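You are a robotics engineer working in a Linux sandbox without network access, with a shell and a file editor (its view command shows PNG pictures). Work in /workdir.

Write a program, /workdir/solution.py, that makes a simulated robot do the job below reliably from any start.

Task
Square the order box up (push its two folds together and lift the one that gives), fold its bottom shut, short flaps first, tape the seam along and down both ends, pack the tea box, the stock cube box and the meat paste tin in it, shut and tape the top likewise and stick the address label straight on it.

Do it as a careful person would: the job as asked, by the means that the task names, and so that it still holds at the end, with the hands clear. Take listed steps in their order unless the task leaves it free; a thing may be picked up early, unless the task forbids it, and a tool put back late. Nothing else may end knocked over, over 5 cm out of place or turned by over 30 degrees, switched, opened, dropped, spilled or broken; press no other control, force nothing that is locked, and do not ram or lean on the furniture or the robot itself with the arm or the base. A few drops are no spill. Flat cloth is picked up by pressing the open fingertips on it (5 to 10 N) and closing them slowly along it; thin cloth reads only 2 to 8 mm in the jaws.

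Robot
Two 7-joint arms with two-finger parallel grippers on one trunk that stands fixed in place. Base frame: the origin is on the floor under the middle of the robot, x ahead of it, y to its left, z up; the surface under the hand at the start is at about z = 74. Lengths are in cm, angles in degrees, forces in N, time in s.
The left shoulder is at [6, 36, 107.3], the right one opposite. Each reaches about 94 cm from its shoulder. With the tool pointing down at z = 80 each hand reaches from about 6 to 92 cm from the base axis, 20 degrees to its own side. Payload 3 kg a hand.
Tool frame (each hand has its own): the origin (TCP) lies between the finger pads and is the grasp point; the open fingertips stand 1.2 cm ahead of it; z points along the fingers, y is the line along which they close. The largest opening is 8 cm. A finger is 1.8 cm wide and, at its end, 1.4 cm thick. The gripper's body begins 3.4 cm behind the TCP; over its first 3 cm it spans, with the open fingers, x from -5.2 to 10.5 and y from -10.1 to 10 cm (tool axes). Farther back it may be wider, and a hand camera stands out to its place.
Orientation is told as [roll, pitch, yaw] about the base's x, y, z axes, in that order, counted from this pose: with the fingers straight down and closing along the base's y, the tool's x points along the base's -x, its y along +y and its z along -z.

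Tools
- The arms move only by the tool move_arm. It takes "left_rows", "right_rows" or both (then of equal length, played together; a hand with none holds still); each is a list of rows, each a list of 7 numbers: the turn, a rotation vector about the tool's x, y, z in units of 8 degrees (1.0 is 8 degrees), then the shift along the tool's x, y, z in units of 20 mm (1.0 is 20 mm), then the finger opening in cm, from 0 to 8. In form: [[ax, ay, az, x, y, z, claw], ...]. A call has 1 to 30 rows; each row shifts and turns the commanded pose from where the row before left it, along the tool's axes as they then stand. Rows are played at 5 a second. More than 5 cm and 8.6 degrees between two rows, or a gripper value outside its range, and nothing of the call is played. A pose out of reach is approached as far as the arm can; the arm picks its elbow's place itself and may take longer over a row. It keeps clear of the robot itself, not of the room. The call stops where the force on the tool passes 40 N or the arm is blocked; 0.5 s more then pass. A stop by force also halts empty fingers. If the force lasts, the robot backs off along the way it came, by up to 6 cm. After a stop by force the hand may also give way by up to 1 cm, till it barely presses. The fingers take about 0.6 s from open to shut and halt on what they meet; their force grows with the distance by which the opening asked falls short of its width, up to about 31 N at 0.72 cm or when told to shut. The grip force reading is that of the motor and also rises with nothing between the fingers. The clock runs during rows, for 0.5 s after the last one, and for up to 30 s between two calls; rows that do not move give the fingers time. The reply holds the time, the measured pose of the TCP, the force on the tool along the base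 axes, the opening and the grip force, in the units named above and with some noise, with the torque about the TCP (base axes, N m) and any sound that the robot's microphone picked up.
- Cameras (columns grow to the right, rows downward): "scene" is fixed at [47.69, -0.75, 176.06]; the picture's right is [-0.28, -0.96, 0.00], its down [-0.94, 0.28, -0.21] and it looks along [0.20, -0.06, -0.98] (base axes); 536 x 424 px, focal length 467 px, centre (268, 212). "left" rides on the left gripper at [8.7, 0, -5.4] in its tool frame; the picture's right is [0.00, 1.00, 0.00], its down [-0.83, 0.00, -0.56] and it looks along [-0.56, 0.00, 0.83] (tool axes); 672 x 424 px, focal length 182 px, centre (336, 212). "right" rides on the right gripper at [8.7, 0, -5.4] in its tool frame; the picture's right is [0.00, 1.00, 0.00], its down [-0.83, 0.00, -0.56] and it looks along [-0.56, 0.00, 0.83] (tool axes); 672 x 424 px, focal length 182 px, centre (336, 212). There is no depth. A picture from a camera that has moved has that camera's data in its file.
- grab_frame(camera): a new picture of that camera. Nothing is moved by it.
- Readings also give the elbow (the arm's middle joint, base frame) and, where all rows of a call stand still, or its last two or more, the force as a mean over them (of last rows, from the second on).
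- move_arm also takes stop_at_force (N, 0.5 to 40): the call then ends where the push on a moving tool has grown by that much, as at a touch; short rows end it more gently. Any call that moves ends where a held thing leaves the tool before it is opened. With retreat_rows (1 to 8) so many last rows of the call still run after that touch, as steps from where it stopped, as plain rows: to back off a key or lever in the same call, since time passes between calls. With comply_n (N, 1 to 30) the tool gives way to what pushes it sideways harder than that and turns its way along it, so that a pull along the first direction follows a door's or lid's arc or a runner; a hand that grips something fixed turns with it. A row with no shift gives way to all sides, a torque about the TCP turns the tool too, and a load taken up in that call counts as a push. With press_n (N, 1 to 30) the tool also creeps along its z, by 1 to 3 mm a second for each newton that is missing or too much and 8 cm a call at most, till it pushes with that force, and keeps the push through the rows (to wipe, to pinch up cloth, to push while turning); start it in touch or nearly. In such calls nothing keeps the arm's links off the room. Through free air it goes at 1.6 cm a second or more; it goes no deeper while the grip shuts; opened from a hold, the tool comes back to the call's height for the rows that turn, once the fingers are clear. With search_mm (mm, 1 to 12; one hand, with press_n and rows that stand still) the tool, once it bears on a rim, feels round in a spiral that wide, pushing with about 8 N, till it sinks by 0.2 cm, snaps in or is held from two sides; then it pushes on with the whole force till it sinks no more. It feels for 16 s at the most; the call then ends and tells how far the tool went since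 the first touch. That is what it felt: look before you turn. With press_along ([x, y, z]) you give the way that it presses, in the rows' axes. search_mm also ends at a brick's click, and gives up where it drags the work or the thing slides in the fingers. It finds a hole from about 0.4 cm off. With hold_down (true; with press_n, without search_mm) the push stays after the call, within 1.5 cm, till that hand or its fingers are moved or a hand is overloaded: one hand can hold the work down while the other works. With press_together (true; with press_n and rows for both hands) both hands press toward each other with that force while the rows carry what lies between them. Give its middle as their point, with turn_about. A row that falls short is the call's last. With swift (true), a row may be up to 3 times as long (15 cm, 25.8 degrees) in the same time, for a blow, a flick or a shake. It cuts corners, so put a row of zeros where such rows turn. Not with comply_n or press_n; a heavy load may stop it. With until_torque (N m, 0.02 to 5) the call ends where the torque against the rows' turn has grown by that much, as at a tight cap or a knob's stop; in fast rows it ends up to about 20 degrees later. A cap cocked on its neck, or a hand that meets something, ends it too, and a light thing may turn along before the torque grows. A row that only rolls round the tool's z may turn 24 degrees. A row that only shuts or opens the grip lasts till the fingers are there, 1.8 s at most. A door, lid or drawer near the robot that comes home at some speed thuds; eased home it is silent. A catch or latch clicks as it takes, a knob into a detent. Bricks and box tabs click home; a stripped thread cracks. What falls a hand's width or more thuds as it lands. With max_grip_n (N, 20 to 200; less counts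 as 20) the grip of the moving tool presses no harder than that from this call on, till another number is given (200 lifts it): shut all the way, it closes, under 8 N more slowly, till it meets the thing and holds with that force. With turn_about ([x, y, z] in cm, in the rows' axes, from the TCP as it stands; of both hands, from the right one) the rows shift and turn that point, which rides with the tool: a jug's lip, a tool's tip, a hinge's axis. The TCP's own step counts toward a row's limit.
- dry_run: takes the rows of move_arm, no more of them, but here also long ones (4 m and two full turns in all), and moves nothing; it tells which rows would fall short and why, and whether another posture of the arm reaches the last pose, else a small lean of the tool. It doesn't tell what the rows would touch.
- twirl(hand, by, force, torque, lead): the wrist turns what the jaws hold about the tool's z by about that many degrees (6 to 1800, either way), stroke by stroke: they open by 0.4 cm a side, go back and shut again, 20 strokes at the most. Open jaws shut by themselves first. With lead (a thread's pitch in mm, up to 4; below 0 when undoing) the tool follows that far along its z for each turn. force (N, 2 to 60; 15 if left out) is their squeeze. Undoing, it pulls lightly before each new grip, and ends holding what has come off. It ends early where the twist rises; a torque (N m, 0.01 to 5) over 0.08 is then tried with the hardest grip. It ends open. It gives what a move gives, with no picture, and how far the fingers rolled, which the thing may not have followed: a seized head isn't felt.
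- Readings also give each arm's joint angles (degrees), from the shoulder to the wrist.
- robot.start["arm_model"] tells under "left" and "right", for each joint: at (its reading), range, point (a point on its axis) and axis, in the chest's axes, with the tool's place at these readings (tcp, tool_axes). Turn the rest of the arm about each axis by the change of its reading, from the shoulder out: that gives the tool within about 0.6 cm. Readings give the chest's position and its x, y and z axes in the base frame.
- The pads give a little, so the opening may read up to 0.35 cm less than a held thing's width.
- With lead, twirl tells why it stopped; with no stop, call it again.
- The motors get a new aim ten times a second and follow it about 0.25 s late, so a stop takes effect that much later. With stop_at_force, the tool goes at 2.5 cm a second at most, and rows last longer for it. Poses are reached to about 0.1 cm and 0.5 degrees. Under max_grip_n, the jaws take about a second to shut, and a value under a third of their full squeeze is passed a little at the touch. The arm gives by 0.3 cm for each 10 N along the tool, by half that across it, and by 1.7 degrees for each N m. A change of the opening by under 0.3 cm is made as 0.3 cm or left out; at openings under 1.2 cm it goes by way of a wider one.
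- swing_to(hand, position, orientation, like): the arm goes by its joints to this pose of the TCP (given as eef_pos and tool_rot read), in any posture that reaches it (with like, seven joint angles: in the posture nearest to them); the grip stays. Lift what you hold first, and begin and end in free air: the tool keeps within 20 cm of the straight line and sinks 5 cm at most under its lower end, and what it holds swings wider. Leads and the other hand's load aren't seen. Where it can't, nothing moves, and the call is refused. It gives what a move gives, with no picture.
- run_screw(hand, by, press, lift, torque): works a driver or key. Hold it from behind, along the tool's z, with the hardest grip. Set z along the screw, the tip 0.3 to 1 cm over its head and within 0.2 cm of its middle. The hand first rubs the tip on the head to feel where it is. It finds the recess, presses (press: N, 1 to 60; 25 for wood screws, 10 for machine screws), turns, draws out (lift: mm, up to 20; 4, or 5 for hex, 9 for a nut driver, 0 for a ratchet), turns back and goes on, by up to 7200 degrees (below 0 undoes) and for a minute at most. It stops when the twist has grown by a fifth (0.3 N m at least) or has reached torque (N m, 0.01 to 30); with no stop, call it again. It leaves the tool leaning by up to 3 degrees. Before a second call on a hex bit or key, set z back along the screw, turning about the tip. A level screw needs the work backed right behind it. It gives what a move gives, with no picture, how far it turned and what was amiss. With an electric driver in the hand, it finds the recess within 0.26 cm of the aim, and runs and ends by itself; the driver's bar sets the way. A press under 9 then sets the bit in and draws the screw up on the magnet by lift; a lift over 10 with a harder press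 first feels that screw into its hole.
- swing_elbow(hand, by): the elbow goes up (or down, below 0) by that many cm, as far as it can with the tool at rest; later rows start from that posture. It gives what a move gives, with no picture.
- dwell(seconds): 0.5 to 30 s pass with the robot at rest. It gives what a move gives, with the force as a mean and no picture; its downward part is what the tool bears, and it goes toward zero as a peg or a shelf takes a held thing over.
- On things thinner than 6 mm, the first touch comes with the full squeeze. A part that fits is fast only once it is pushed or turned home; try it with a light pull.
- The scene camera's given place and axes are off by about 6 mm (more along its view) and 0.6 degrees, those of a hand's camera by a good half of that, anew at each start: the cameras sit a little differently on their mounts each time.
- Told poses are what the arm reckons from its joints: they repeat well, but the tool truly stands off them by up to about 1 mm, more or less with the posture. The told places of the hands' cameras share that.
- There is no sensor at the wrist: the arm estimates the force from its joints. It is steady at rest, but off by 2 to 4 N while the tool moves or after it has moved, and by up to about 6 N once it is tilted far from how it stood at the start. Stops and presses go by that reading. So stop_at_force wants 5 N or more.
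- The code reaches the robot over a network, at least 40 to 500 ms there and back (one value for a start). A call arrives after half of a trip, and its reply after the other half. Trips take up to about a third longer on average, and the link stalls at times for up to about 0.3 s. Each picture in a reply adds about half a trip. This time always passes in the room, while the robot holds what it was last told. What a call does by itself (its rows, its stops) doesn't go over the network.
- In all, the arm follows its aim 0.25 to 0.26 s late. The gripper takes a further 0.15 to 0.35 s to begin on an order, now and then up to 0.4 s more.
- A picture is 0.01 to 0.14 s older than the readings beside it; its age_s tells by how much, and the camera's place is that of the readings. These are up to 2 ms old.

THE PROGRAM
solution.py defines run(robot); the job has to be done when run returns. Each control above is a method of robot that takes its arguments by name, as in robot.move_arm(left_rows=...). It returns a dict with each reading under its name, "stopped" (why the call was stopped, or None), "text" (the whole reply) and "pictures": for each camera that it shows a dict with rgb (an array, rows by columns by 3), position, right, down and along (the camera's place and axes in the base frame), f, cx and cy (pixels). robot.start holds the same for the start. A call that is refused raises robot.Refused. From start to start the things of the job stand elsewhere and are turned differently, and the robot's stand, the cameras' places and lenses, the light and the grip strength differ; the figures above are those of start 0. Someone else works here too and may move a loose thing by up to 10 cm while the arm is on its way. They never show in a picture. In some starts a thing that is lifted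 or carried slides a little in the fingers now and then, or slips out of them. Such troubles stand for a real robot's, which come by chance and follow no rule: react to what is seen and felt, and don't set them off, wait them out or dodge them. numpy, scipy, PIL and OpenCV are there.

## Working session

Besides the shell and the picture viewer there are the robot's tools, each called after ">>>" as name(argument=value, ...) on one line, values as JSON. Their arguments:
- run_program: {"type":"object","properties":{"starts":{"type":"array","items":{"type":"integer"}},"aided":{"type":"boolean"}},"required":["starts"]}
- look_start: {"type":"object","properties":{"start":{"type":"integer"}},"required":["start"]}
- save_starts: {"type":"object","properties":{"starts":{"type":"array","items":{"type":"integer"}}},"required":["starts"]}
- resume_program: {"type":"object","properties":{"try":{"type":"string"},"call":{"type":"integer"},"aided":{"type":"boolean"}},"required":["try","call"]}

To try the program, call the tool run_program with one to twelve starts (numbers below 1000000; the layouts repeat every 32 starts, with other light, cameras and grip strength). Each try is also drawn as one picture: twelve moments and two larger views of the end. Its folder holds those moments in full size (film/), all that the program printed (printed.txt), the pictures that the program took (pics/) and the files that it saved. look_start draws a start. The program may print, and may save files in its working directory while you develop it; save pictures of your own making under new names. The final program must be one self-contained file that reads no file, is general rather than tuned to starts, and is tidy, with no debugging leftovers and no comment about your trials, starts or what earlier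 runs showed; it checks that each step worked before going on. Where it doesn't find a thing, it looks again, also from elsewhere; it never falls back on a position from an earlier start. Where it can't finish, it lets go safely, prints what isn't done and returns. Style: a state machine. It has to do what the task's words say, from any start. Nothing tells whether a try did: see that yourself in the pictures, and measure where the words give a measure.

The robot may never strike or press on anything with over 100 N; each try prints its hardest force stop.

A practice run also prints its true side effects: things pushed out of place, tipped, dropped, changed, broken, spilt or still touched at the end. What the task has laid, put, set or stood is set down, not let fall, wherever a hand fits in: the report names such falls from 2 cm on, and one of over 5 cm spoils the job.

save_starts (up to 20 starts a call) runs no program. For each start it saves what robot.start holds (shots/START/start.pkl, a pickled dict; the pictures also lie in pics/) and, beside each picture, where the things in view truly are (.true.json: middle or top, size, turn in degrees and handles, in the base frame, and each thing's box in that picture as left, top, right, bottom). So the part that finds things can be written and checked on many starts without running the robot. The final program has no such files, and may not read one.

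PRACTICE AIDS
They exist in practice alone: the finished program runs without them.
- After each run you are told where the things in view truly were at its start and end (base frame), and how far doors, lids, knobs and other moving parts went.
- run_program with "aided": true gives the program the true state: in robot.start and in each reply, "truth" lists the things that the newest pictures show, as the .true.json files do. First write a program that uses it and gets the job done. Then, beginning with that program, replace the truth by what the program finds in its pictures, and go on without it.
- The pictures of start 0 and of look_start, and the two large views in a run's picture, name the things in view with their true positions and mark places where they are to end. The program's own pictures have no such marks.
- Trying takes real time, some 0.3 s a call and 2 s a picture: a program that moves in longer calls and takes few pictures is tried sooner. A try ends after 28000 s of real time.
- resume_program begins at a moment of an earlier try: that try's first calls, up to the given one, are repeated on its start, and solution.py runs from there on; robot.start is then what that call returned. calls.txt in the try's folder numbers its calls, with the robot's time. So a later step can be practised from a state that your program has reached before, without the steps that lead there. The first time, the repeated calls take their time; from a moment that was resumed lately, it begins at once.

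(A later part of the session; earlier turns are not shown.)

```bash
cd /workdir; cat src/a_base.py
```

```text
"""Erect, fill, tape and label the order box with two arms.

The job is a state machine (class Job). Each state looks with the hand cameras,
acts, checks the result and names the next state.

A pose is a pair (position, axes): the TCP in the base frame and a matrix whose
columns are the tool's x, y and z. Lengths are in cm, angles in degrees.
"""
from collections import Counter
from contextlib import suppress
from dataclasses import dataclass, replace
from functools import partial
from itertools import combinations, islice, product, takewhile

import cv2
import numpy as np
from numpy.lib.stride_tricks import sliding_window_view
from scipy.ndimage import map_coordinates
from scipy.optimize import least_squares
from scipy.spatial.transform import Rotation

X, Y, Z = np.eye(3)
TABLE = 74.0
SIDE = {'left': 1, 'right': -1}
SHOULDER = {hand: np.array([6.0, 36.0 * side, 107.3]) for hand, side in SIDE.items()}
TOOL_DOWN = np.diag([-1.0, 1.0, -1.0])
FINGER_WIDTH = 1.8
PLAIN_POSTURE = [0, -22, 10, 138, 0, 45, 15]

# The order box.
LENGTH, WIDTH, WALL, FLAP, BOARD = 24.0, 17.0, 10.1, 8.5, 0.35
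HALF_LENGTH, HALF_WIDTH = LENGTH / 2 + BOARD, WIDTH / 2 + BOARD
TUBE = WALL + 2 * FLAP

# The tape gun: its roller in the tool frame of the hand that holds it.
ROLLER, ROLLER_RADIUS = np.array([-17.25, -3.3, 0.0]), 1.25
HANDLE_WIDTH, HANDLE_HEIGHT = 2.2, 2.9
TAIL = 6.1  # how far down each end of the box the roller goes
PLATE_OVERHANG = 2.4  # when the gun lies on its other side, its plate covers that much more of the handle


class Setback(Exception):
    """A step has not worked. The job goes on from the state back_to, or else tries the same one again."""

    def __init__(self, trouble, back_to=None):
        super().__init__(trouble)
        self.back_to = back_to


def check(condition, trouble, back_to=None):
    if not condition:
        raise Setback(trouble, back_to)


# ---------------------------------------------------------------- geometry

def sind(angle):
    return np.sin(np.radians(angle))


def cosd(angle):
    return np.cos(np.radians(angle))


def unit(vector):
    return np.asarray(vector, float) / np.linalg.norm(vector)


def heading(angle):
    return np.array([cosd(angle), sind(angle), 0.0])


def bearing(vector):
    return np.degrees(np.arctan2(vector[1], vector[0]))


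def wrap(angle, period=360):
    return (angle + period / 2) % period - period / 2


def rot(axis, angle):
    return Rotation.from_rotvec(unit(axis) * np.radians(angle)).as_matrix()


def axes(z, x):
    """Tool axes with the fingers along z and the camera's side toward x."""
    z = unit(z)
    x = unit(x - z * (x @ z))
    return np.column_stack([x, np.cross(z, x), z])


def placing(tool_point, point, tool_axes):
    """The pose that brings a point of the tool to a point of the room."""
    return point - tool_axes @ np.asarray(tool_point, float), tool_axes


def shifted(pose, shift):
    return pose[0] + shift, pose[1]


def turn_between(start, end):
    return Rotation.from_matrix(start.T @ end).as_rotvec()


@dataclass
class Spot:
    """A place on the table with a direction."""
    x: float
    y: float
    yaw: float
    fallen: bool = False  # what is there lies on another side than it should

    @property
    def centre(self):
        return np.array([self.x, self.y, TABLE])

    @property
    def along(self):
        return heading(self.yaw)

    @property
    def across(self):
        return heading(self.yaw + 90)

    def point(self, along=0.0, across=0.0, up=0.0):
        return self.centre + along * self.along + across * self.across + up * Z

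    def moved(self, along=0.0, across=0.0):
        return Spot(*self.point(along, across)[:2], self.yaw)

    def toward(self, other, share):
        return Spot(*np.array([1 - share, share]) @ [(spot.x, spot.y, spot.yaw) for spot in (self, other)])

    def distance(self, other):
        return np.hypot(self.x - other.x, self.y - other.y)


# ------------------------------------------------------------------ motion

class Arms:
    """Turns paths of poses into rows and keeps the latest readings."""

    def __init__(self, robot):
        self.robot = robot
        self.reading = robot.start
        self.claw = {hand: 8.0 for hand in SIDE}
        self.aim = {hand: self.pose(hand) for hand in SIDE}
        self.heard = ''

    def pose(self, hand):
        turn = Rotation.from_euler('xyz', self.reading[hand + '_tool_rot'], degrees=True)
        return np.array(self.reading[hand + '_eef_pos'], float), turn.as_matrix() @ TOOL_DOWN

    def point(self, hand, tool_point):
        position, tool_axes = self.pose(hand)
        return position + tool_axes @ tool_point

    def force(self, hand):
        return np.array(self.reading[hand + '_wrist_force'], float)

    def squeeze(self, leftward):
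        """How hard the two hands push toward each other."""
        return (self.force('left') - self.force('right')) @ leftward / 2

    def width(self, hand):
        return self.reading[hand + '_width']

    def grip_force(self, hand):
        return self.reading[hand + '_grasp_force']

    def sync(self, *hands):
        for hand in hands:
            self.aim[hand] = self.pose(hand)

    def rows(self, hand, poses):
        rows, (position, tool_axes) = [], self.aim[hand]
        for next_position, next_axes in poses:
            turn = np.degrees(turn_between(tool_axes, next_axes)) / 8
            shift = tool_axes.T @ (next_position - position) / 2
            rows.append([*turn.tolist(), *shift.tolist(), float(self.claw[hand])])
            position, tool_axes = next_position, next_axes
        return rows

    def subdivide(self, path, step, turn, pivot):
        """One pose a row for each hand. The tool's point pivot goes in straight lines."""
        fine = {hand: [] for hand in path[0]}
        last = self.aim
        for poses in path:
            starts = {hand: last[hand][0] + last[hand][1] @ pivot for hand in fine}
            shifts = {hand: poses[hand][0] + poses[hand][1] @ pivot - starts[hand] for hand in fine}
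            turns = {hand: turn_between(last[hand][1], poses[hand][1]) for hand in fine}
            count = int(np.ceil(max(max(np.linalg.norm(shifts[hand]) / step,
                                        np.degrees(np.linalg.norm(turns[hand])) / turn, 0.5)
                                    for hand in fine) - 1e-6))
            for hand, k in product(fine, np.arange(1, count + 1) / count):
                tool_axes = last[hand][1] @ Rotation.from_rotvec(k * turns[hand]).as_matrix()
                fine[hand].append(placing(pivot, starts[hand] + k * shifts[hand], tool_axes))
            last = poses
        return fine

    def move(self, path, step=4.5, turn=8.0, claw=None, pivot=np.zeros(3), **options):
        """Play a list of {hand: pose}, at most step cm and turn degrees a row. False if stopped."""
        fine = self.subdivide(path, step, turn, pivot)
        if claw is not None:
            self.claw.update(dict.fromkeys(fine, claw))
        self.heard = ''
        for first in range(0, len(next(iter(fine.values()))), 30):
            part = {hand: poses[first:first + 30] for hand, poses in fine.items()}
            rows = {hand + '_rows': self.rows(hand, poses) for hand, poses in part.items()}
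            self.reading = self.robot.move_arm(**rows, **options)
            self.heard += ' '.join(line for line in self.reading['text'].splitlines() if line.startswith('heard'))
            self.aim = {**self.aim, **{hand: poses[-1] for hand, poses in part.items()}}
            short = any(np.linalg.norm(self.pose(hand)[0] - self.aim[hand][0]) > 2.0 for hand in part)
            if self.reading['stopped'] or short:
                self.sync(*part)
                return False
        return True

    def go(self, hand, *poses, **options):
        return self.move([{hand: pose} for pose in poses], **options)

    def shift(self, shifts, **options):
        return self.move([{hand: shifted(self.aim[hand], by) for hand, by in shifts.items()}], **options)

    def travel(self, path, **options):
        """A move through free air, which has to arrive."""
        self.sync(*path[0])
        check(self.move(path, **options), self.reading['stopped'] or 'an arm did not reach its place')
        if any(self.lags(hand) for hand in path[0]):
            self.sync(*path[0])
            self.move(path[-1:])

    def lags(self, hand):
        (position, tool_axes), aim = self.pose(hand), self.aim[hand]
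        return np.linalg.norm(position - aim[0]) > 0.25 or np.linalg.norm(turn_between(tool_axes, aim[1])) > 0.015

    def swing(self, hand, pose):
        """Go to a pose by the joints, into the plain posture."""
        turn = Rotation.from_matrix(pose[1] @ TOOL_DOWN).as_euler('xyz', degrees=True)
        self.reading = self.robot.swing_to(hand=hand, position=pose[0].tolist(), orientation=turn.tolist(),
                                           like=PLAIN_POSTURE)
        self.sync(hand)

    def cruise(self, path, **options):
        """A move high above the work. An arm that has wound itself up on the way swings on to the last pose."""
        self.sync(*path[0])
        self.move(path, **options)
        check(not self.reading['stopped'], self.reading['stopped'])
        for hand, pose in path[-1].items():
            if np.linalg.norm(self.pose(hand)[0] - pose[0]) > 2:
                self.swing(hand, pose)
            elif np.abs(self.reading[hand + '_joint angles'][0:5:2]).max() > 75:
                with suppress(self.robot.Refused):
                    self.swing(hand, pose)

    def raise_elbow(self, hand):
        """Stand the forearm up over the wrist, where it keeps off what is beside the hand."""
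        self.reading = self.robot.swing_elbow(hand=hand, by=20)

    def grip(self, hand, opening, **options):
        self.go(hand, self.aim[hand], self.aim[hand], claw=opening, **options)
        return self.width(hand)

    def pressing(self, hand, direction, force, unloaded):
        """The options for a move that presses that way with so much more force than unloaded."""
        return {'press_n': float(np.clip(force - unloaded @ direction, 1, 30)),
                'press_along': (self.aim[hand][1].T @ direction).tolist()}

    def bear_down(self, hand, force, unloaded):
        """From a touch, or nearly, press down with so much more force than unloaded. False if nothing bears it."""
        for _ in range(10):
            missing = force - (self.force(hand) - unloaded)[2]
            if missing < 2:
                return True
            self.shift({hand: -np.clip(missing / 40, 0.08, 0.3) * Z})
        return False
```

```bash
cd /workdir; cat src/b_vision.py
```

```text
# ------------------------------------------------------------------ models
# A model is a list of convex faces in the frame of its Spot: along, across, up.

def rectangle(length, width, along=0.0, across=0.0):
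    return np.array([(1, 1), (-1, 1), (-1, -1), (1, -1)]) * (length / 2, width / 2) + (along, across)


def circle(radius, along=0.0, across=0.0):
    return np.array([(along + radius * cosd(a), across + radius * sind(a)) for a in range(0, 360, 18)])


def sheet(outline, height):
    return np.column_stack([outline, np.full(len(outline), height)])


def prism(outline, low, high):
    bottom, top = sheet(outline, low), sheet(outline, high)
    return [top] + [np.array([bottom[k - 1], bottom[k], top[k], top[k - 1]]) for k in range(len(top))]


def section(shear):
    """The corners of the box, seen along its tube."""
    signs = rectangle(2, 2)
    return signs @ [[LENGTH / 2 + BOARD * sind(shear), 0], [HALF_WIDTH * cosd(shear), WIDTH / 2 * sind(shear) + BOARD]]


def flaps(rim, angles, outward=Z):
    """The flaps on a rim, counted left, near, right, far. At 0 they go on from the walls, at 90 they are shut."""
    faces = []
    for start, end, angle in zip(rim, np.roll(rim, -1, axis=0), angles):
        edge = unit(end - start)
        hinge = np.array([start + 0.5 * edge, end - 0.5 * edge]) + BOARD * sind(angle) * outward
        faces.append(np.vstack([hinge, hinge[::-1] + FLAP * (outward * cosd(angle) + np.cross(Z, edge) * sind(angle))]))
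    return faces


def lying_tube(shear):
    corners = section(shear)
    faces = prism(corners, -WALL / 2, WALL / 2)[1:]
    for end in (-1, 1):
        faces += flaps(sheet(corners, end * WALL / 2), np.zeros(4), end * Z)
    return [face[:, (2, 0, 1)] * (1, -1, 1) + corners[0, 1] * Z for face in faces]


def standing_box(deck, shear, *flap_angles):
    faces = prism(section(shear), 0, deck - BOARD)
    return faces + flaps(faces[0], flap_angles)


FLAP_ANGLES = {'open': (0, 0, 0, 0), 'short flaps shut': (0, 90, 0, 90), 'long flaps ajar': (45, 90, 45, 90),
               'shut': (90, 90, 90, 90)}

GOODS = {'tea box': (10.0, 5.5, 4.0), 'stock cube box': (7.5, 4.8, 2.8), 'meat paste tin': (5.4, 5.4, 3.8)}

HANDLE = prism(rectangle(12.8, 2.0, -5.55), 1.6, 4.3)

# For each thing on the table: its colour, the parts that have that colour and the ways it is turned at first.
# The gun's Spot is where the jaws take it.
LOOKS = {
    'tea box': ('green', prism(rectangle(10.0, 5.5), 0, 4.0), range(0, 180, 20)),
    'stock cube box': ('orange', prism(rectangle(7.5, 4.8), 0, 2.8), range(0, 180, 20)),
    'meat paste tin': ('gold', [sheet(circle(2.7), 3.8)], [0]),
    'tape gun': ('red', HANDLE + [sheet(circle(3.6, 6.85, 2.75), 5.4)], range(-48, 49, 8)),
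    'label feeder': ('dark', prism(rectangle(11.0, 12.0), 0, 7.3), range(-36, 37, 18)),
}
# The same for things that have fallen on another side, with all the ways they can be turned.
FALLEN_LOOKS = {
    'tea box': ('green', prism(rectangle(10.0, 4.0), 0, 5.5), range(0, 180, 20)),
    'stock cube box': ('orange', prism(rectangle(7.5, 2.8), 0, 4.8), range(0, 180, 20)),
    'tape gun': ('red', prism(rectangle(11.6, 2.0, -6.15), 1.6, 4.3) + [sheet(circle(3.6, 6.85, -2.75)[12:19], 5.2)],
                 range(-144, 216, 8)),
}
LABEL_PAPER = [sheet(rectangle(9.8, 7.6, -0.8), 0)]
FEEDER_HEIGHT = 7.5

# The room that each takes up, in blocks of length, width, height, along and across; the main one first.
BLOCKS = {
    **{name: [(*size, 0, 0)] for name, size in GOODS.items()},
    'tape gun': [(10.6, 10.6, 5.6, 6.9, 2.7), (13, 2.4, 4.4, -5.5, 0), (10, 6, 5.6, 14, -1.5)],
    'label feeder': [(11.2, 12, 7.7, 0, 0), (3.2, 7.8, 7.7, -7, 0)],
}


# ------------------------------------------------------------------ vision

def ramp(value, zero, one):
    return np.clip((value - zero) / (one - zero), 0, 1)


class View:
    """The part of a hand camera's picture that is clear of the fingers."""

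    ROWS = 262
    # Hue, its tolerance, and the strengths at which a colour begins and is full.
    HUES = {'card': (55, 25, 0.06, 0.3), 'orange': (55, 20, 0.3, 0.55), 'gold': (85, 15, 0.08, 0.25),
            'green': (160, 25, 0.06, 0.25), 'red': (4, 18, 0.25, 0.6)}
    # The lightness at which a grey begins and is full.
    GREYS = {'dark': (-0.3, -0.6), 'white': (-0.1, 0.25)}

    def __init__(self, hand, picture):
        self.hand = hand
        self.told = np.array(picture['position']), np.column_stack([picture[key] for key in ('right', 'down', 'along')])
        self.position, self.axes = self.told
        self.focal, self.centre = picture['f'], np.array([picture['cx'], picture['cy']]) - 0.5
        rgb = np.asarray(picture['rgb'], np.uint8)
        self.grey = cv2.cvtColor(rgb[:self.ROWS], cv2.COLOR_RGB2GRAY)
        # Colours are taken relative to the grey things in view, starting from the gripper's body.
        logs = np.log(cv2.GaussianBlur(rgb.astype(np.float32), (0, 0), 0.8) + 6)
        chroma, light = -np.diff(logs, axis=2), logs.mean(axis=2)
        neutral = np.linalg.norm(chroma - np.median(chroma[-30:], axis=(0, 1)), axis=2) < 0.1
        chroma = (chroma - np.median(chroma[neutral], axis=0))[:self.ROWS]
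        self.light = (light - np.median(light[neutral]))[:self.ROWS]
        self.hue = np.degrees(np.arctan2(chroma[..., 1], chroma[..., 0]))
        self.strength = np.linalg.norm(chroma, axis=2)
        self.maps = {}

    def correct(self, error):
        """Allow for the camera's seat on its mount: a shift and a turn in its own axes."""
        position, camera_axes = self.told
        self.position = position + camera_axes @ error[:3]
        self.axes = camera_axes @ Rotation.from_rotvec(error[3:], degrees=True).as_matrix()
        return self

    def project(self, points):
        local = (points - self.position) @ self.axes
        return self.centre + self.focal * local[..., :2] / np.maximum(local[..., 2:], 0.5)

    def colour_map(self, colour):
        """From 0 to 1, how much each pixel has that colour. Print is filled in."""
        if colour not in self.maps:
            if colour in self.HUES:
                hue, tolerance, faint, full = self.HUES[colour]
                share = ramp(np.abs(wrap(self.hue - hue)), tolerance + 8, tolerance) * ramp(self.strength, faint, full)
            else:
                share = ramp(self.strength, 0.28, 0.16) * ramp(self.light, *self.GREYS[colour])
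            size = 3 if colour in ('card', 'red', 'dark') else 7
            self.maps[colour] = cv2.morphologyEx(share.astype(np.float32), cv2.MORPH_CLOSE, np.ones((size, size)))
        return self.maps[colour]

    @staticmethod
    def sample(image, pixels, outside=0.0):
        return map_coordinates(image, [pixels[..., 1], pixels[..., 0]], order=1, cval=outside, output=float)

    def share(self, colour, points):
        return self.sample(self.colour_map(colour), self.project(points))

    def outline(self, faces, points, tangents):
        """Which points on the edges lie on the outline of the faces, and its outward normals there."""
        silhouette = np.zeros(np.add(self.grey.shape, 400), np.uint8)
        for face in faces:
            corners = np.clip(self.project(face) + 200, -9000, 9000)
            cv2.fillConvexPoly(silhouette, np.round(corners * 8).astype(np.int32), 1, shift=3)
        pixels = self.project(points)
        normals = (self.project(points + 0.05 * tangents) - pixels) @ [[0, 1], [-1, 0]]
        normals /= np.linalg.norm(normals, axis=1, keepdims=True) + 1e-9
        behind, ahead = (self.sample(silhouette, pixels + 200 + side * 2 * normals) for side in (-1, 1))
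        chosen = np.flatnonzero(np.abs(behind - ahead) > 0.9)
        return chosen, pixels[chosen], (normals * np.sign(behind - ahead)[:, None])[chosen]

    def edges(self, colour, pixels, normals, reach):
        """How far along each normal the colour ends; nan where it does not."""
        steps = np.arange(-reach - 2.5, reach + 2.51, 0.25)
        profiles = self.sample(self.colour_map(colour), pixels[:, None] + steps[:, None] * normals[:, None], np.nan)
        weights = np.sin(np.linspace(0, 2 * np.pi, 21))
        drops = np.nan_to_num(sliding_window_view(profiles, 21, axis=1) @ weights / weights[:10].sum())
        offsets = steps[10:-10]
        best = np.argmax(drops - 0.15 * np.abs(offsets) / reach, axis=1)
        return np.where(drops.max(axis=1, initial=0) > 0.3, offsets[best], np.nan)

    def features(self):
        """Rays in the camera's axes to the picture's key points, and their descriptors."""
        sift = cv2.SIFT_create(contrastThreshold=0.02, enable_precise_upscale=True)
        points, descriptors = sift.detectAndCompute(self.grey, None)
        rays = sheet((np.array([point.pt for point in points]) - self.centre) / self.focal, 1)
        return (rays / np.linalg.norm(rays, axis=1, keepdims=True),
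                np.sqrt(descriptors / descriptors.sum(axis=1, keepdims=True)))


def ray_gaps(first, second, first_rays, second_rays):
    """By what angle, in radians, rays from two views miss each other."""
    base = unit(second.position - first.position)
    first_rays, second_rays = first_rays @ first.axes.T, second_rays @ second.axes.T
    first_normals, second_normals = np.cross(base, first_rays), np.cross(base, second_rays)
    return ((first_normals * second_rays).sum(axis=-1)
            / np.sqrt((first_normals ** 2).sum(axis=-1) + (second_normals ** 2).sum(axis=-1)))


def search(views, colour, faces, spots, height):
    """The likeliest of the spots, best first: the model has its colour there and its surroundings have not."""
    middles = [face.mean(axis=0) for face in faces]
    rims = [np.vstack([face, (face + np.roll(face, 1, axis=0)) / 2]) for face in faces]
    inside = np.vstack([middle + 0.8 * (rim - middle) for middle, rim in zip(middles, rims)] + middles)
    low, high = inside.min(axis=0), inside.max(axis=0)
    ring = sheet((low + high)[:2] / 2 + circle(1.0) * (0.7 * (high - low)[:2] + 2), (low + high)[2] / 2)
    merits = []
    for part in np.array_split(spots, len(spots) // 1500 + 1):
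        turns = Rotation.from_euler('z', part[:, 2:], degrees=True).as_matrix()
        points = np.vstack([inside, ring]) @ turns.transpose(0, 2, 1) + sheet(part[:, :2], TABLE + height)[:, None]
        shares = sum(view.share(colour, points) for view in views)
        merits.extend(shares[:, :len(inside)].mean(axis=1) - 0.6 * shares[:, len(inside):].mean(axis=1))
    merits = np.array(merits)
    while merits.max() > 0.15:
        best = spots[np.argmax(merits)]
        merits[np.linalg.norm((spots - best) * (1, 1, 0.03), axis=1) < 4] = 0
        yield best


def fit(views, colour, model, guess, height):
    """Move x, y, yaw and the model's own angles until its outline lies on the colour's edges.

    Returns them with the share of the outline that does, in each view.
    """
    def placed(values):
        turn = rot(Z, values[2])
        return [face @ turn.T + (values[0], values[1], TABLE + height) for face in model(*values[3:])]

    def sides(values):
        faces = placed(values)
        starts = np.vstack(faces)
        return starts, np.vstack([np.roll(face, -1, axis=0) for face in faces]) - starts

    def edge_points(values):
        starts, spans = sides(values)
        return starts[owners] + fractions[:, None] * spans[owners]

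    def misses(values):
        points = edge_points(values)
        return np.concatenate([((view.project(points[chosen]) - targets) * normals).sum(axis=1)
                               for view, chosen, targets, normals in matches] + [(values - guess)[2:] / 15])

    values = guess = np.array(guess, float)
    counts = np.ceil(np.linalg.norm(sides(values)[1], axis=1) / 0.9).astype(int)
    owners = np.repeat(np.arange(len(counts)), counts)
    fractions = np.concatenate([(np.arange(count) + 0.5) / count for count in counts])
    for reach in (14, 9, 6, 4, 3, 2):
        matches, support = [], []
        for view in views:
            chosen, pixels, normals = view.outline(placed(values), edge_points(values), sides(values)[1][owners])
            offsets = view.edges(colour, pixels, normals, reach)
            seen = np.isfinite(offsets)
            matches.append((view, chosen[seen], (pixels + offsets[:, None] * normals)[seen], normals[seen]))
            in_picture = np.isfinite(view.sample(view.light, pixels, np.nan))
            support.append(np.sum(np.abs(offsets[seen]) < reach) / max(in_picture.sum(), len(chosen) / 2, 1))
        values = least_squares(misses, values, bounds=(guess - 20, guess + 20), loss='cauchy', f_scale=reach / 3,
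                               max_nfev=8).x
    return values, np.array(support)


def locate(views, colour, model, spots, angles=(), height=0.0, tries=8):
    """The best fit from among the spots, and its support in each view."""
    fits = [((0, 0, 0), np.zeros(len(views)))]
    for spot in islice(search(views, colour, model(*angles), spots, height), tries):
        fits.append(fit(views, colour, model, [*spot, *angles], height))
        if fits[-1][1].mean() > 0.8:
            break
    values, support = max(fits, key=lambda found: found[1].max() + found[1].mean())
    return Spot(*values[:3]), support


def grid(xs, ys, yaws):
    return np.array(list(product(xs, ys, yaws)), float)


def around(spot, span, turn):
    offsets = np.arange(-span, span + 0.1, 1.5)
    return grid(spot.x + offsets, spot.y + offsets, spot.yaw + np.arange(-turn, turn + 1, 10))


def see_box(views, shapes, yaw, deck):
    """Which of the shapes the box has and where it is, or None. The first shape has the benefit of the doubt."""
    models = {'flat': (partial(lying_tube, 2), ()), 'lying': (lying_tube, (63,)),
              **{shape: (partial(standing_box, deck), (90, *angles)) for shape, angles in FLAP_ANGLES.items()}}
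    spots = grid(np.arange(48, 87, 2), np.arange(-40, 21, 2), yaw + np.arange(-25, 26, 10))
    fits = {shape: locate(views, 'card', models[shape][0], spots, models[shape][1], tries=2) for shape in shapes}
    shape = max(fits, key=lambda shape: fits[shape][1].mean() + 0.08 * (shape == shapes[0]))
    spot, support = fits[shape]
    return (shape, replace(spot, yaw=wrap(spot.yaw + 35, 180) - 35)) if support.mean() > 0.55 else None


def facing_roll(views, gun):
    """The handle of a fallen gun looks the same from both ends. The roll of tape tells which is the front."""
    def roll_seen(spot):
        rim = np.array([spot.point(*point, 5.2) for point in circle(4.4, 6.85, -2.75)])
        return sum(view.share('orange', rim).sum() for view in views)

    return max(gun, replace(gun.moved(-12.3), yaw=wrap(gun.yaw + 144) + 36, fallen=True), key=roll_seen)


def see_thing(views, name, near=None, sure=0.68, anyhow=False):
    """Where the thing is, or None. With anyhow it may have fallen, else it lies as it did."""
    def attempt(fallen):
        colour, faces, yaws = (FALLEN_LOOKS if fallen else LOOKS)[name]
        if anyhow:
            yaws = FALLEN_LOOKS[name][2]
        elif near and name == 'tape gun':
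            yaws = near.yaw + np.array(LOOKS[name][2])
        places = around(near, 12, 0) if near else grid(np.arange(42, 103, 1.5), np.arange(-76, 53, 1.5), [0])
        spots = np.vstack([places * (1, 1, 0) + (0, 0, yaw) for yaw in yaws])
        spot, support = locate(views, colour, lambda: faces, spots, tries=8 if near else 20)
        return replace(spot, fallen=fallen), support.max()

    anyhow = anyhow and name in FALLEN_LOOKS
    spot, support = max(map(attempt, (False, True) if anyhow else (bool(near and near.fallen),)),
                        key=lambda found: found[1] - 0.05 * found[0].fallen)
    if anyhow and spot.fallen and name == 'tape gun':
        spot = facing_roll(views, spot)
    return spot if support > sure else None


def see_in_box(view, name, box):
    """Whether the thing's colour shows inside the box, however it lies there."""
    floor = np.array([box.point(along, across, 3) for along, across in product(range(-11, 12), range(-8, 9))])
    shows = view.share(LOOKS[name][0], floor) > 0.7
    if name == 'meat paste tin':
        shows |= view.share('red', floor) > 0.7
    elif name == 'stock cube box':  # the tape in the seam has its colour, but lies in the shade
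        shows &= view.sample(view.light, view.project(floor)) > -1
    return shows.sum() > 6


def see_gun_slip(views, pose):
    """How the gun has shifted and turned in the jaws of the hand at that pose, in its tool frame, or None."""
    # It can only move in the plane of the pads, so that plane takes the table's place.
    plane = pose[1][:, (0, 2, 1)] * (-1, 1, 1)
    for view in views:
        view.position, view.axes = (view.position - pose[0]) @ plane + TABLE * Z, plane.T @ view.axes
    handle = [(face - HANDLE_HEIGHT * Z)[:, (0, 2, 1)] * (1, -1, 1) for face in HANDLE]
    spot, support = locate(views, 'red', lambda: handle, grid(range(-1, 12), (-1, 0, 1), range(-20, 25, 4)))
    return (np.array([-spot.x, 0, spot.y]), rot(Y, spot.yaw)) if support.max() > 0.5 else None


def see_label(views, near, height):
    spot, support = locate(views, 'white', lambda: LABEL_PAPER, around(near, 7.5, 30), height=height)
    return spot if support.max() > 0.7 else None


def see_tape(views, box, deck):
    """Whether tape covers both sides of the seam and runs down the near end."""
    def covered(points, beside):
        def strength(view, across):
            return view.sample(view.strength, view.project(points + across * box.across), np.nan)
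        return max(np.mean(np.minimum(strength(view, -0.6), strength(view, 0.6))
                           > np.fmin(strength(view, -beside), strength(view, beside)) + 0.08) for view in views)
    return (covered(np.array([box.point(along, 0, deck) for along in range(-11, 12)]), 6) > 0.85
            and covered(np.array([box.point(-HALF_LENGTH, 0, deck - down) for down in (1, 1.5, 2, 2.5, 3)]), 6) > 0.7)


def see_table_edge(views):
    """The x of the table's near edge: there the light changes all along a line, in every view."""
    xs = np.arange(30, 66, 0.25)
    points = grid(xs, np.arange(-50, 41, 2), [TABLE])
    steps = [np.abs(view.sample(view.light, view.project(points + 0.4 * X), np.nan)
                    - view.sample(view.light, view.project(points - 0.4 * X), np.nan)) for view in views]
    mean = np.nansum(steps, axis=0) / np.maximum(np.isfinite(steps).sum(axis=0), 3)
    return xs[np.median(mean.reshape(len(xs), -1), axis=1).argmax()]


class Cameras:
    """The two hand cameras."""

    def __init__(self, robot):
        self.robot = robot
        self.errors = {hand: np.zeros(6) for hand in SIDE}

    def look(self, *hands):
        return [View(hand, self.robot.grab_frame(camera=hand)['pictures'][hand]).correct(self.errors[hand])
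                for hand in hands]

    def calibrate(self, views):
        """Find how the cameras sit on their mounts, from points that several views share."""
        matches = []
        for (first, (rays, looks)), (second, (other_rays, other_looks)) in combinations(
                [(view, view.features()) for view in views], 2):
            likeness = looks @ other_looks.T * (np.abs(ray_gaps(first, second, rays[:, None], other_rays)) < 0.03)
            partners = likeness.argmax(axis=1)
            second_best, best = np.sort(likeness, axis=1)[:, -2:].T
            sure = ((likeness.argmax(axis=0)[partners] == np.arange(len(rays)))
                    & (best > 0.88) & (1 - best < 0.55 * (1 - second_best)))
            matches.append((first, second, rays[sure], other_rays[partners[sure]]))

        def misses(errors):
            self.errors = dict(zip(SIDE, errors.reshape(2, 6)))
            for view in views:
                view.correct(self.errors[view.hand])
            return np.concatenate([views[0].focal * ray_gaps(*match) for match in matches] + [0.6 * errors])

        errors = np.zeros(12)
        for scale in (2, 0.8, 0.3):
            errors = least_squares(misses, errors, loss='cauchy', f_scale=scale).x
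        misses(errors)
```

```bash
cd /workdir; sed -n 1,420p src/c_job.py
```

```text
# --------------------------------------------------------------- clearance

def wrist_of(pose):
    return pose[0] - 20.7 * pose[1][:, 2]


def hand_outline(hand, pose, opening):
    """Points on the outside of a gripper and of the wrist's housing, which faces the elbow."""
    body = product((-2.2, 2.2), np.linspace(-10, 10, 9), (-3.4, -10, -12.5, -15))
    block = product((-5.2,), (-1.5, 1.5), (-4.6, -8))
    camera = product((6, 8, 10.5), (-1.5, 1.5), (-4.6, -7.5))
    fingers = product((-0.9, 0.9), np.outer((-1, 1), (opening / 2, opening / 2 + 1.4)).ravel(), (1.2,))
    gripper = np.vstack([*body, *block, *camera, *fingers, sheet(circle(5), -14), sheet(circle(5), -20)])
    housing = np.vstack([sheet(circle(5.5, 8.8), side) for side in (-5, 2, 9.5)])[:, (0, 2, 1)]
    wrist_axes = axes(pose[1][:, 2], (SHOULDER[hand] - wrist_of(pose)) / 2 + 22 * Z)
    return np.vstack([pose[0] + gripper @ pose[1].T, wrist_of(pose) + housing @ wrist_axes.T])


def footprint(spot, length, width):
    return np.array([spot.point(a * length / 2, b * width / 2, 1) for a, b in product(np.linspace(-1, 1, 5), repeat=2)])


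def blocks_of(name, spot):
    return np.array(BLOCKS[name]) * (1, 1, 1, 1, -1 if spot.fallen else 1)


def clearance(points, spot, blocks):
    """How far the points keep from blocks that stand on the table; below 0 inside one."""
    blocks = np.array(blocks, float)
    local = (np.atleast_2d(points) - spot.centre) @ np.column_stack([spot.along, spot.across, Z])
    excess = np.abs(local[:, None] - sheet(blocks[:, 3:], 0)) - blocks[:, :3] * (0.5, 0.5, 1)
    return np.min(np.linalg.norm(np.maximum(excess, 0), axis=2) + np.minimum(excess.max(axis=2), 0))


def spare_reach(hand, pose):
    """How much farther the arm could stretch."""
    offset = (SHOULDER[hand] - wrist_of(pose)) @ pose[1]
    return 70.5 - np.hypot(offset[2], np.linalg.norm(offset[:2]) - 8.8)


def pointing_down(swing, tilt=0.0):
    """Tool axes with the camera swung round from the robot's side and lowered by tilt."""
    return rot(Z, swing) @ TOOL_DOWN @ rot(Y, -tilt)


# --------------------------------------------------------------------- job

@dataclass(frozen=True)
class Clamp:
    """Both hands' fingertips against opposite walls of the box. They slide if they lean much."""
    spot: Spot      # under the point between the hands
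    half: float     # from that point to the walls
    height: float
    rolls: tuple    # of the left and the right hand, from the camera pointing up
    gap: float = 0.0
    turn: float = 0.0

    TIP = np.array([0.9, 0.0, 1.2])
    LEAN = 12

    def but(self, **changes):
        return replace(self, **changes)

    def poses(self, *gaps):
        across, poses = self.spot.across, {}
        for (hand, side), roll, gap in zip(SIDE.items(), self.rolls, gaps or [self.gap] * 2):
            tool_axes = rot(across, roll + self.turn) @ axes(-side * across * cosd(self.LEAN) - Z * sind(self.LEAN), Z)
            poses[hand] = placing(self.TIP, self.spot.point(0, side * (self.half + gap), self.height), tool_axes)
        return poses


@dataclass(frozen=True)
class Stowage:
    """How one of the goods is held and where it goes on the floor of the box."""
    hand: str           # its camera points to the long wall on its own side
    place: tuple        # the middle of the thing, along and across the box
    overhang: float     # how far that lies from the TCP toward the camera
    grip_height: float  # the TCP above its underside
    tilt: float = 0.0   # of the hand alone, toward its camera
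    lean: float = 0.0   # of hand and thing, away from the robot
    spare: float = 0.0  # left under it, so that the fingers keep off its neighbour


# The hand all but fills the box, and the short flaps sweep its ends when they are
# creased. So the goods go in near the middle, the lowest first.
STOWAGE = {
    'stock cube box': Stowage('right', (-3.8, -0.1), 2.3, 2.1, lean=20.0),
    'meat paste tin': Stowage('right', (1.45, 5.2), -0.7, 3.3, tilt=16.0),
    'tea box': Stowage('left', (2.05, -3.1), -0.45, 3.7, lean=-8.0, spare=0.7),
}

# Where the left hand goes to calibrate its camera (x, y, height, swing, tilt); the right one mirrors it.
SURVEY = [(50, 24, 29, 0, 40), (62, 38, 30, 25, 5), (66, 26, 28, -30, -5), (68, 32, 30, -85, 15), (60, 30, 30, -45, 25),
          (58, 20, 38, 10, 5)]

# Where the hands go to look at the work: x, to either side of the box, height and tilt.
VIEWPOINTS = [(49, 22, 39, 20), (56, 34, 38, 12), (44, 17, 44, 22)]

# The shapes that the box goes through, each with the state that takes it on from there.
STAGES = {'flat': 'square', 'lying': 'stand_on_end', 'open': 'fold_short_flaps', 'short flaps shut': 'fold_long_flaps',
          'long flaps ajar': 'tape', 'shut': 'inspect_tape'}

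NO_SLIP = np.zeros(3), np.eye(3)

# Ever harder tries to cut the tape: how far the roller goes toward the wall and up, and the gun's tilt.
CUTTING = [(0.1, 0, 46), (0.25, 0, 41), (0.45, 0.2, 40), (0.65, 0.5, 39), (0.85, 0.8, 37), (1, 1.1, 34)]

STEPS = ['square the box up', 'fold the bottom shut', 'tape the bottom', 'pack the goods',
         'fold the top shut', 'tape the top', 'stick the label on']


class Job:
    """The state machine. Each state is a method that returns the next one."""

    VISITS = 10  # to one state, at one stage of the job

    def __init__(self, robot):
        self.arms = Arms(robot)
        self.cameras = Cameras(robot)
        self.box = Spot(65, -8, 0)  # until it has been seen: in front of the robot
        self.table_edge = None
        self.blank = None           # where it lay flat: that much of the table is free
        self.bench = None           # where it is worked on
        self.things = {}
        self.bumps = Counter()      # how often a hand has met something on its way to each
        self.handled = set()        # the things that have been in the jaws
        self.gun_home = None
        self.gun_slip = NO_SLIP     # how the gun has shifted and turned in the jaws
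        self.strips = Counter()     # of tape, on each end of the box
        self.upright = False
        self.packed = set()
        self.done = set()
        self.visits = Counter()

    def run(self, state='calibrate'):
        while state and self.visits[self.stage(state)] < self.VISITS:
            self.visits[self.stage(state)] += 1
            try:
                state = self.step(state)
            except (Setback, self.arms.robot.Refused) as trouble:
                print(f'{state}: {trouble}')
                self.withdraw()
                state = getattr(trouble, 'back_to', None) or state
        missing = [step for step in STEPS if step not in self.done] + ['put the tape gun back'] * bool(self.gun_home)
        print('Not done: ' + ', '.join(missing) if missing else 'The order is packed, taped and labelled.')

    def stage(self, state):
        return state, self.end, len(self.packed)

    def step(self, state):
        return getattr(self, state)()

    def withdraw(self):
        """Let go and take the hands up. A state puts down what it carries before it fails."""
        for hand in SIDE:
            self.arms.sync(hand)
            self.arms.grip(hand, min(self.arms.width(hand) + 1.5, 8))
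        self.rise(self.deck + 15)

    def rise(self, height, *hands):
        """Lift the hands straight up to at least that height over the table."""
        hands = hands or SIDE
        for _ in range(2):
            self.arms.sync(*hands)
            if self.arms.shift({hand: max(0, TABLE + height - self.arms.aim[hand][0][2]) * Z for hand in hands}):
                break

    def park(self, hand):
        self.arms.cruise([{hand: (np.array([42, 58 * SIDE[hand], TABLE + 40]), TOOL_DOWN)}])

    # ---- what is where

    @property
    def end(self):
        """The end of the box that is up."""
        return 'top' if self.upright else 'bottom'

    @property
    def deck(self):
        """The height of that end when it is shut."""
        return 10.64 if self.upright else 18.87

    def seek(self, what, *ways_to_see):
        """Look with both hands, from one viewpoint after another, until one of the ways finds it in the views."""
        for see, (x, aside, up, tilt) in product(ways_to_see, VIEWPOINTS):
            self.arms.cruise([{hand: (np.array([x, self.box.y + side * aside, TABLE + up]), pointing_down(0, tilt))
                               for hand, side in SIDE.items()}], claw=8)
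            found = see(self.cameras.look(*SIDE))
            if found:
                return found
        raise Setback(f'the {what} is not to be seen')

    def find_box(self, shape, *others):
        """Look at the box and at what is round it. If it has one of the other shapes, go to the state for that."""
        def see(views):
            for name, spot in self.things.items():
                self.things[name] = see_thing(views, name, near=spot) or spot
            return next(filter(None, (see_box(views, (shape, *others), self.box.yaw + turn, self.deck)
                                      for turn in (0, -60, 60))), None)

        seen, self.box = self.seek('box', see)
        check(seen == shape, f'the box is not as expected ({seen})', back_to=STAGES[seen])
        return self.box

    def check_box_stayed(self, shape):
        """A last look from where the hands are."""
        found = see_box(self.cameras.look(*SIDE), [shape], self.box.yaw, self.deck)
        check(not found or found[1].distance(self.box) < 1.5, 'the box has been moved')

    def find_thing(self, name):
        """Look for it round its last place, then all over the table."""
        places = [self.things[name], None] if name in self.things else [None]
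        self.things[name] = self.seek(name, *[partial(see_thing, name=name, near=near, anyhow=name in self.handled)
                                              for near in places])
        return self.things[name]

    def look_closely(self, hand, name):
        """Whether the thing has stayed where it was seen."""
        before = self.things[name]
        found = see_thing(self.cameras.look(hand), name, near=before, sure=0.45)
        check(found, f'the {name} is not where it was')
        self.things[name] = found
        return found.distance(before) < 1.5

    def room(self, points, *ignored):
        """How far the points keep from the things on the table."""
        return min((clearance(points, spot, blocks_of(name, spot)) for name, spot in self.things.items()
                    if name not in ignored), default=np.inf)

    def room_by_box(self, points, *ignored, box=None):
        block = (2 * HALF_LENGTH, 2 * HALF_WIDTH, self.deck + FLAP + 0.2, 0, 0)
        return min(self.room(points, *ignored), clearance(points, box or self.box, [block]) - 1)

    def box_can_go(self, goal):
        return all(self.room(footprint(self.box.toward(goal, share), 2 * HALF_LENGTH, 2 * HALF_WIDTH)) > 1
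                   for share in (0.5, 1))

    # ---- getting to know the table

    def calibrate(self):
        views = []
        for x, y, up, swing, tilt in SURVEY:
            self.arms.travel([{hand: (np.array([x, side * y - 4, TABLE + up]), pointing_down(side * swing, tilt))
                               for hand, side in SIDE.items()}], claw=8)
            views += self.cameras.look(*SIDE)
        self.cameras.calibrate(views)
        self.table_edge = see_table_edge(views)
        return 'survey'

    def survey(self):
        self.blank = self.find_box('flat')
        for name in LOOKS:
            self.find_thing(name)
        return 'square'

    # ---- squaring the box up

    @staticmethod
    def tube_clamp(tube):
        """The two pairs of fingertips stand at an angle, so only a square tube fits between them."""
        return Clamp(tube.moved(-1.2), HALF_LENGTH, 12.0, rolls=(-55, -25))

    @staticmethod
    def at_folds(blank, rest, shear, squeeze, lift=0.0, roll=None, lean=0.0, shift=0.0):
        """Finger sides at both folds. As the tube opens it slides to rest; sheared far over, it rolls on its edge."""
        spot = blank.toward(rest, ramp(shear, 25, 80))
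        u, v = spot.along, spot.across
        if roll is None:
            roll = ramp(shear, 40, 80) * bearing((LENGTH + WIDTH * cosd(shear), WIDTH * sind(shear)))
            lean = max(0, shear - roll - 42)
        left = LENGTH * (v * cosd(roll) + Z * sind(roll))
        right = WIDTH * (-v * cosd(shear - roll) + Z * sind(shear - roll))
        edge = spot.point(0, -shift - (left + right) @ v / 2, BOARD + lift)
        gap = 0.25 * ramp(shear, 2, 90) - squeeze
        steep = shear - roll - lean
        dodge = max(0, 4.3 * sind(steep) - 5.8 * cosd(steep)) / sind(shear - roll)
        return {'left': placing((-0.9, 0, 1.2), edge + left + (gap + dodge) * v, rot(u, -lean) @ axes(-Z, v)),
                'right': placing((-0.9, 0, 1.0), edge + right - gap * v, axes(-Z, -v))}

    def plan_squaring(self, blank):
        """Where to open the blank and where to leave the tube, so that both hands have room and reach."""
        def merit(plan):
            start, rest = plan
            tube = rest.moved(0, -6.5)
            clamping = self.tube_clamp(tube).but(height=10.7).poses(2, 5)
            opening = [self.at_folds(start, rest, shear, squeeze) for shear, squeeze in ((2, -0.8), (30, 0), (50, 0))]
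            rooms = [min(self.room(hand_outline(hand, pose, 4.5)) for hand, pose in clamping.items()),
                     min(self.room(hand_outline('left', poses['left'], 4), *GOODS) for poses in opening)]
            reach = min(spare_reach(hand, poses[hand]) for hand, poses in product(SIDE, (clamping, opening[0])))
            return (sum(min(room - 1.2, 0) for room in rooms) + 0.3 * min(reach - 9, 0)
                    + 0.5 * min(self.room(footprint(tube, TUBE, 32)), 0) - 0.4 * (start is not blank)
                    - 0.03 * start.distance(blank) - 0.08 * rest.distance(start) - 0.04 * abs(rest.yaw - start.yaw))

        def is_free(spot):
            near_edge = [spot.point(-TUBE / 2, across, 1) for across in range(-20, 21, 2)]
            return spot.x > max(54, self.table_edge + 5) and self.room(near_edge) > -0.5

        starts = [blank, *takewhile(is_free, (blank.moved(-back) for back in range(2, 17, 2)))]
        return max(((start, replace(start.moved(0, shift), yaw=start.yaw + turn))
                    for start, shift, turn in product(starts, range(0, 7, 2), range(-16, 17, 4))), key=merit)

    def slide(self, hand, touch, shift, force=7):
        """Put the fingertips down on a thing and draw it along the table."""
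        arms = self.arms
        arms.travel([{hand: shifted(touch, 5 * Z)}], step=3)
        unloaded = arms.force(hand)
        arms.go(hand, shifted(touch, -0.4 * Z), step=0.3, stop_at_force=6)
        arms.sync(hand)
        arms.shift({hand: shift}, step=0.6, **arms.pressing(hand, -Z, force, unloaded))
        self.rise(self.deck + 13, hand)

    def square(self):
        """Push the folds together, lift the one that gives and bend it well past upright."""
        arms, blank = self.arms, self.find_box('flat', 'lying')
        start, rest = self.plan_squaring(blank)
        if start is not blank:
            hand = 'left' if blank.y > 0 else 'right'
            touch = placing((0, 0, 1.2), blank.point(up=2 * BOARD), pointing_down(blank.yaw))
            arms.travel([{hand: shifted(touch, 20 * Z)}], claw=8)
            self.slide(hand, touch, start.centre - blank.centre)
            return 'square'
        hands = partial(self.at_folds, blank, rest)
        arms.travel([hands(2, 0, 22), hands(2, 2, 15)], claw=4)
        self.check_box_stayed('flat')

        # Coming down inside the folds and moving out nudges aside what lies too near them.
        arms.travel([hands(2, 2, 5)])
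        check(arms.move([hands(2, 2, 1), hands(2, -0.8, 1), hands(2, -0.8)], step=0.5, stop_at_force=12),
              'the fingers met something on their way to the folds')
        unloaded = arms.squeeze(blank.across)
        arms.move([hands(2, 0.4), hands(7, 0.4), hands(7, 0.9)], step=0.2)
        check(arms.squeeze(blank.across) - unloaded > 6, 'the fingers found no folds to push')
        shears = [10, 14, 17, 21, *np.linspace(25, 131, 19)]
        check(arms.move([hands(shear, np.interp(shear, (7, 25), (0.9, 0.4))) for shear in shears], step=0.8),
              'the blank jammed')
        arms.move([hands(120, 0.4), hands(110, 0.4), hands(103, 0.4, roll=30, lean=31, shift=1),
                   hands(98, 0.4, roll=20, lean=36, shift=2), hands(92, 0.4, roll=10, lean=30, shift=3),
                   hands(86, 0.4, roll=4, lean=20, shift=3), hands(80, 0.4, roll=0, lean=10, shift=3)], step=1.2)
        arms.move([hands(80, -2, roll=0, lean=10, shift=3), hands(80, -3, 3, roll=0, shift=3)], step=0.5)
        arms.shift({'left': 14 * Z, 'right': 2 * Z - 3 * rest.across})
        self.rise(26)
        self.box = rest.moved(0, -6.5)
        return 'stand_on_end'

    def benches(self):
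        """Places for the box, about where the blank lay."""
        xs = np.unique(np.maximum(np.arange(60, 68), self.table_edge + 8))
        ys = np.arange(min(self.blank.y - 12, -8), max(self.blank.y + 12, -6))
        return [Spot(x, y, -12) for x, y in product(xs, ys)]

    def choose_bench(self):
        """The roomiest of them that is far enough out for the right arm to tape the near end."""
        def merit(spot):
            room = min(self.room(spot.centre) - 17.5, self.room(spot.centre, *GOODS, 'tape gun') - 21)
            return min(room, 0) + 0.1 * min(room, 4) - 0.05 * abs(spot.y + 8) - 0.1 * abs(spot.x - 62)

        far_enough = [spot for spot in self.benches() if np.linalg.norm((spot.centre - SHOULDER['right'])[:2]) > 61.5]
        return max(far_enough, key=merit)

    def tighten(self, clamp, unloaded):
        """Close both hands on the box until they hold it."""
        while True:
            self.arms.move([clamp.poses()], step=0.4)
            missing = 11 - (self.arms.squeeze(clamp.spot.across) - unloaded)
            if missing < 1.5:
                return clamp
            clamp = clamp.but(gap=clamp.gap - min(missing / 35, 0.3))
            check(clamp.gap > -1.4, 'the hands found no box between them')

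    def quarter_turn(self, clamp, unloaded, spot, height):
        """Lift the box, turn its near side up, set it down and let go. Returns the open clamp."""
        arms = self.arms
        way = [clamp.but(spot=clamp.spot.toward(spot, turn / 90), height=22, turn=turn) for turn in range(0, 91, 15)]
        turned = arms.move([held.poses() for held in way], step=1.5)
        above, clamp = (way[-1], way[-1].but(height=height + 0.1)) if turned else (way[0], clamp)
        arms.move([above.poses(), clamp.but(height=clamp.height + 3).poses()], step=1.5)
        held = arms.squeeze(spot.across) - unloaded > 3
        arms.move([clamp.poses(), clamp.poses(), clamp.poses(2, 2)], step=0.4)
        check(turned and held, 'the box was not turned')
        return clamp.but(gap=2)

    def leave(self, clamp):
        self.arms.move([clamp.but(height=clamp.height + 6, gap=3).poses(), clamp.but(height=34, gap=8).poses()])

    def stand_on_end(self):
        """Clamp the tube between the hands and stand it up with its bottom flaps on top."""
        arms, tube = self.arms, self.find_box('lying', 'flat', 'open')
        self.bench = self.choose_bench()
        clamp = self.tube_clamp(tube)
        hold, low = clamp.height, clamp.but(height=clamp.height - 1.3)
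        arms.travel([clamp.but(height=29).poses(3, 6)], claw=4.5)
        check(arms.move([low.poses(2, 5)], step=2), 'a hand met something beside the tube')
        unloaded = arms.squeeze(tube.across)
        arms.move([low.poses(0.3, 2), clamp.but(height=hold - 0.4).poses(0, 0.8), clamp.poses(-0.2, -0.2)], step=0.4)
        clamp = self.tighten(clamp.but(height=hold + 0.3, gap=-0.4), unloaded)
        clamp = self.tighten(clamp.but(height=hold + 1.5), unloaded)
        spot = Spot(self.bench.x + hold - HALF_WIDTH, self.bench.y, 0)
        self.leave(self.quarter_turn(clamp, unloaded, spot, TUBE / 2 + clamp.spot.distance(tube)))
        self.box = replace(self.bench, yaw=-90)
        return 'fold_short_flaps'

    # ---- folding an end shut

    def slide_box(self, goal, *shapes):
        """Look at the box. Unless it stands at the goal, take it by a long flap and slide it there."""
        arms, start = self.arms, self.find_box(*shapes)
        if start.distance(goal) < 2.5 and abs(start.yaw - goal.yaw) < 6:
            return start

        def pinch(share, up=0.0):
            spot = start.toward(goal, share)
            return (spot.point(0, -(WIDTH + BOARD) / 2, self.deck + FLAP - 2.3 + up),
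                    pointing_down(spot.yaw + (180 if min(start.yaw, goal.yaw) < -55 else 0)))

        arms.travel([{'right': pinch(0, 8)}], claw=5)
        check(arms.go('right', pinch(0), step=2), 'the hand came down on the box')
        check(0.15 < arms.grip('right', 0, max_grip_n=200) < 0.8, 'the jaws missed the flap')
        check(arms.go('right', *map(pinch, np.linspace(0, 1, 13)[1:]), step=1.5), 'the box met something')
```

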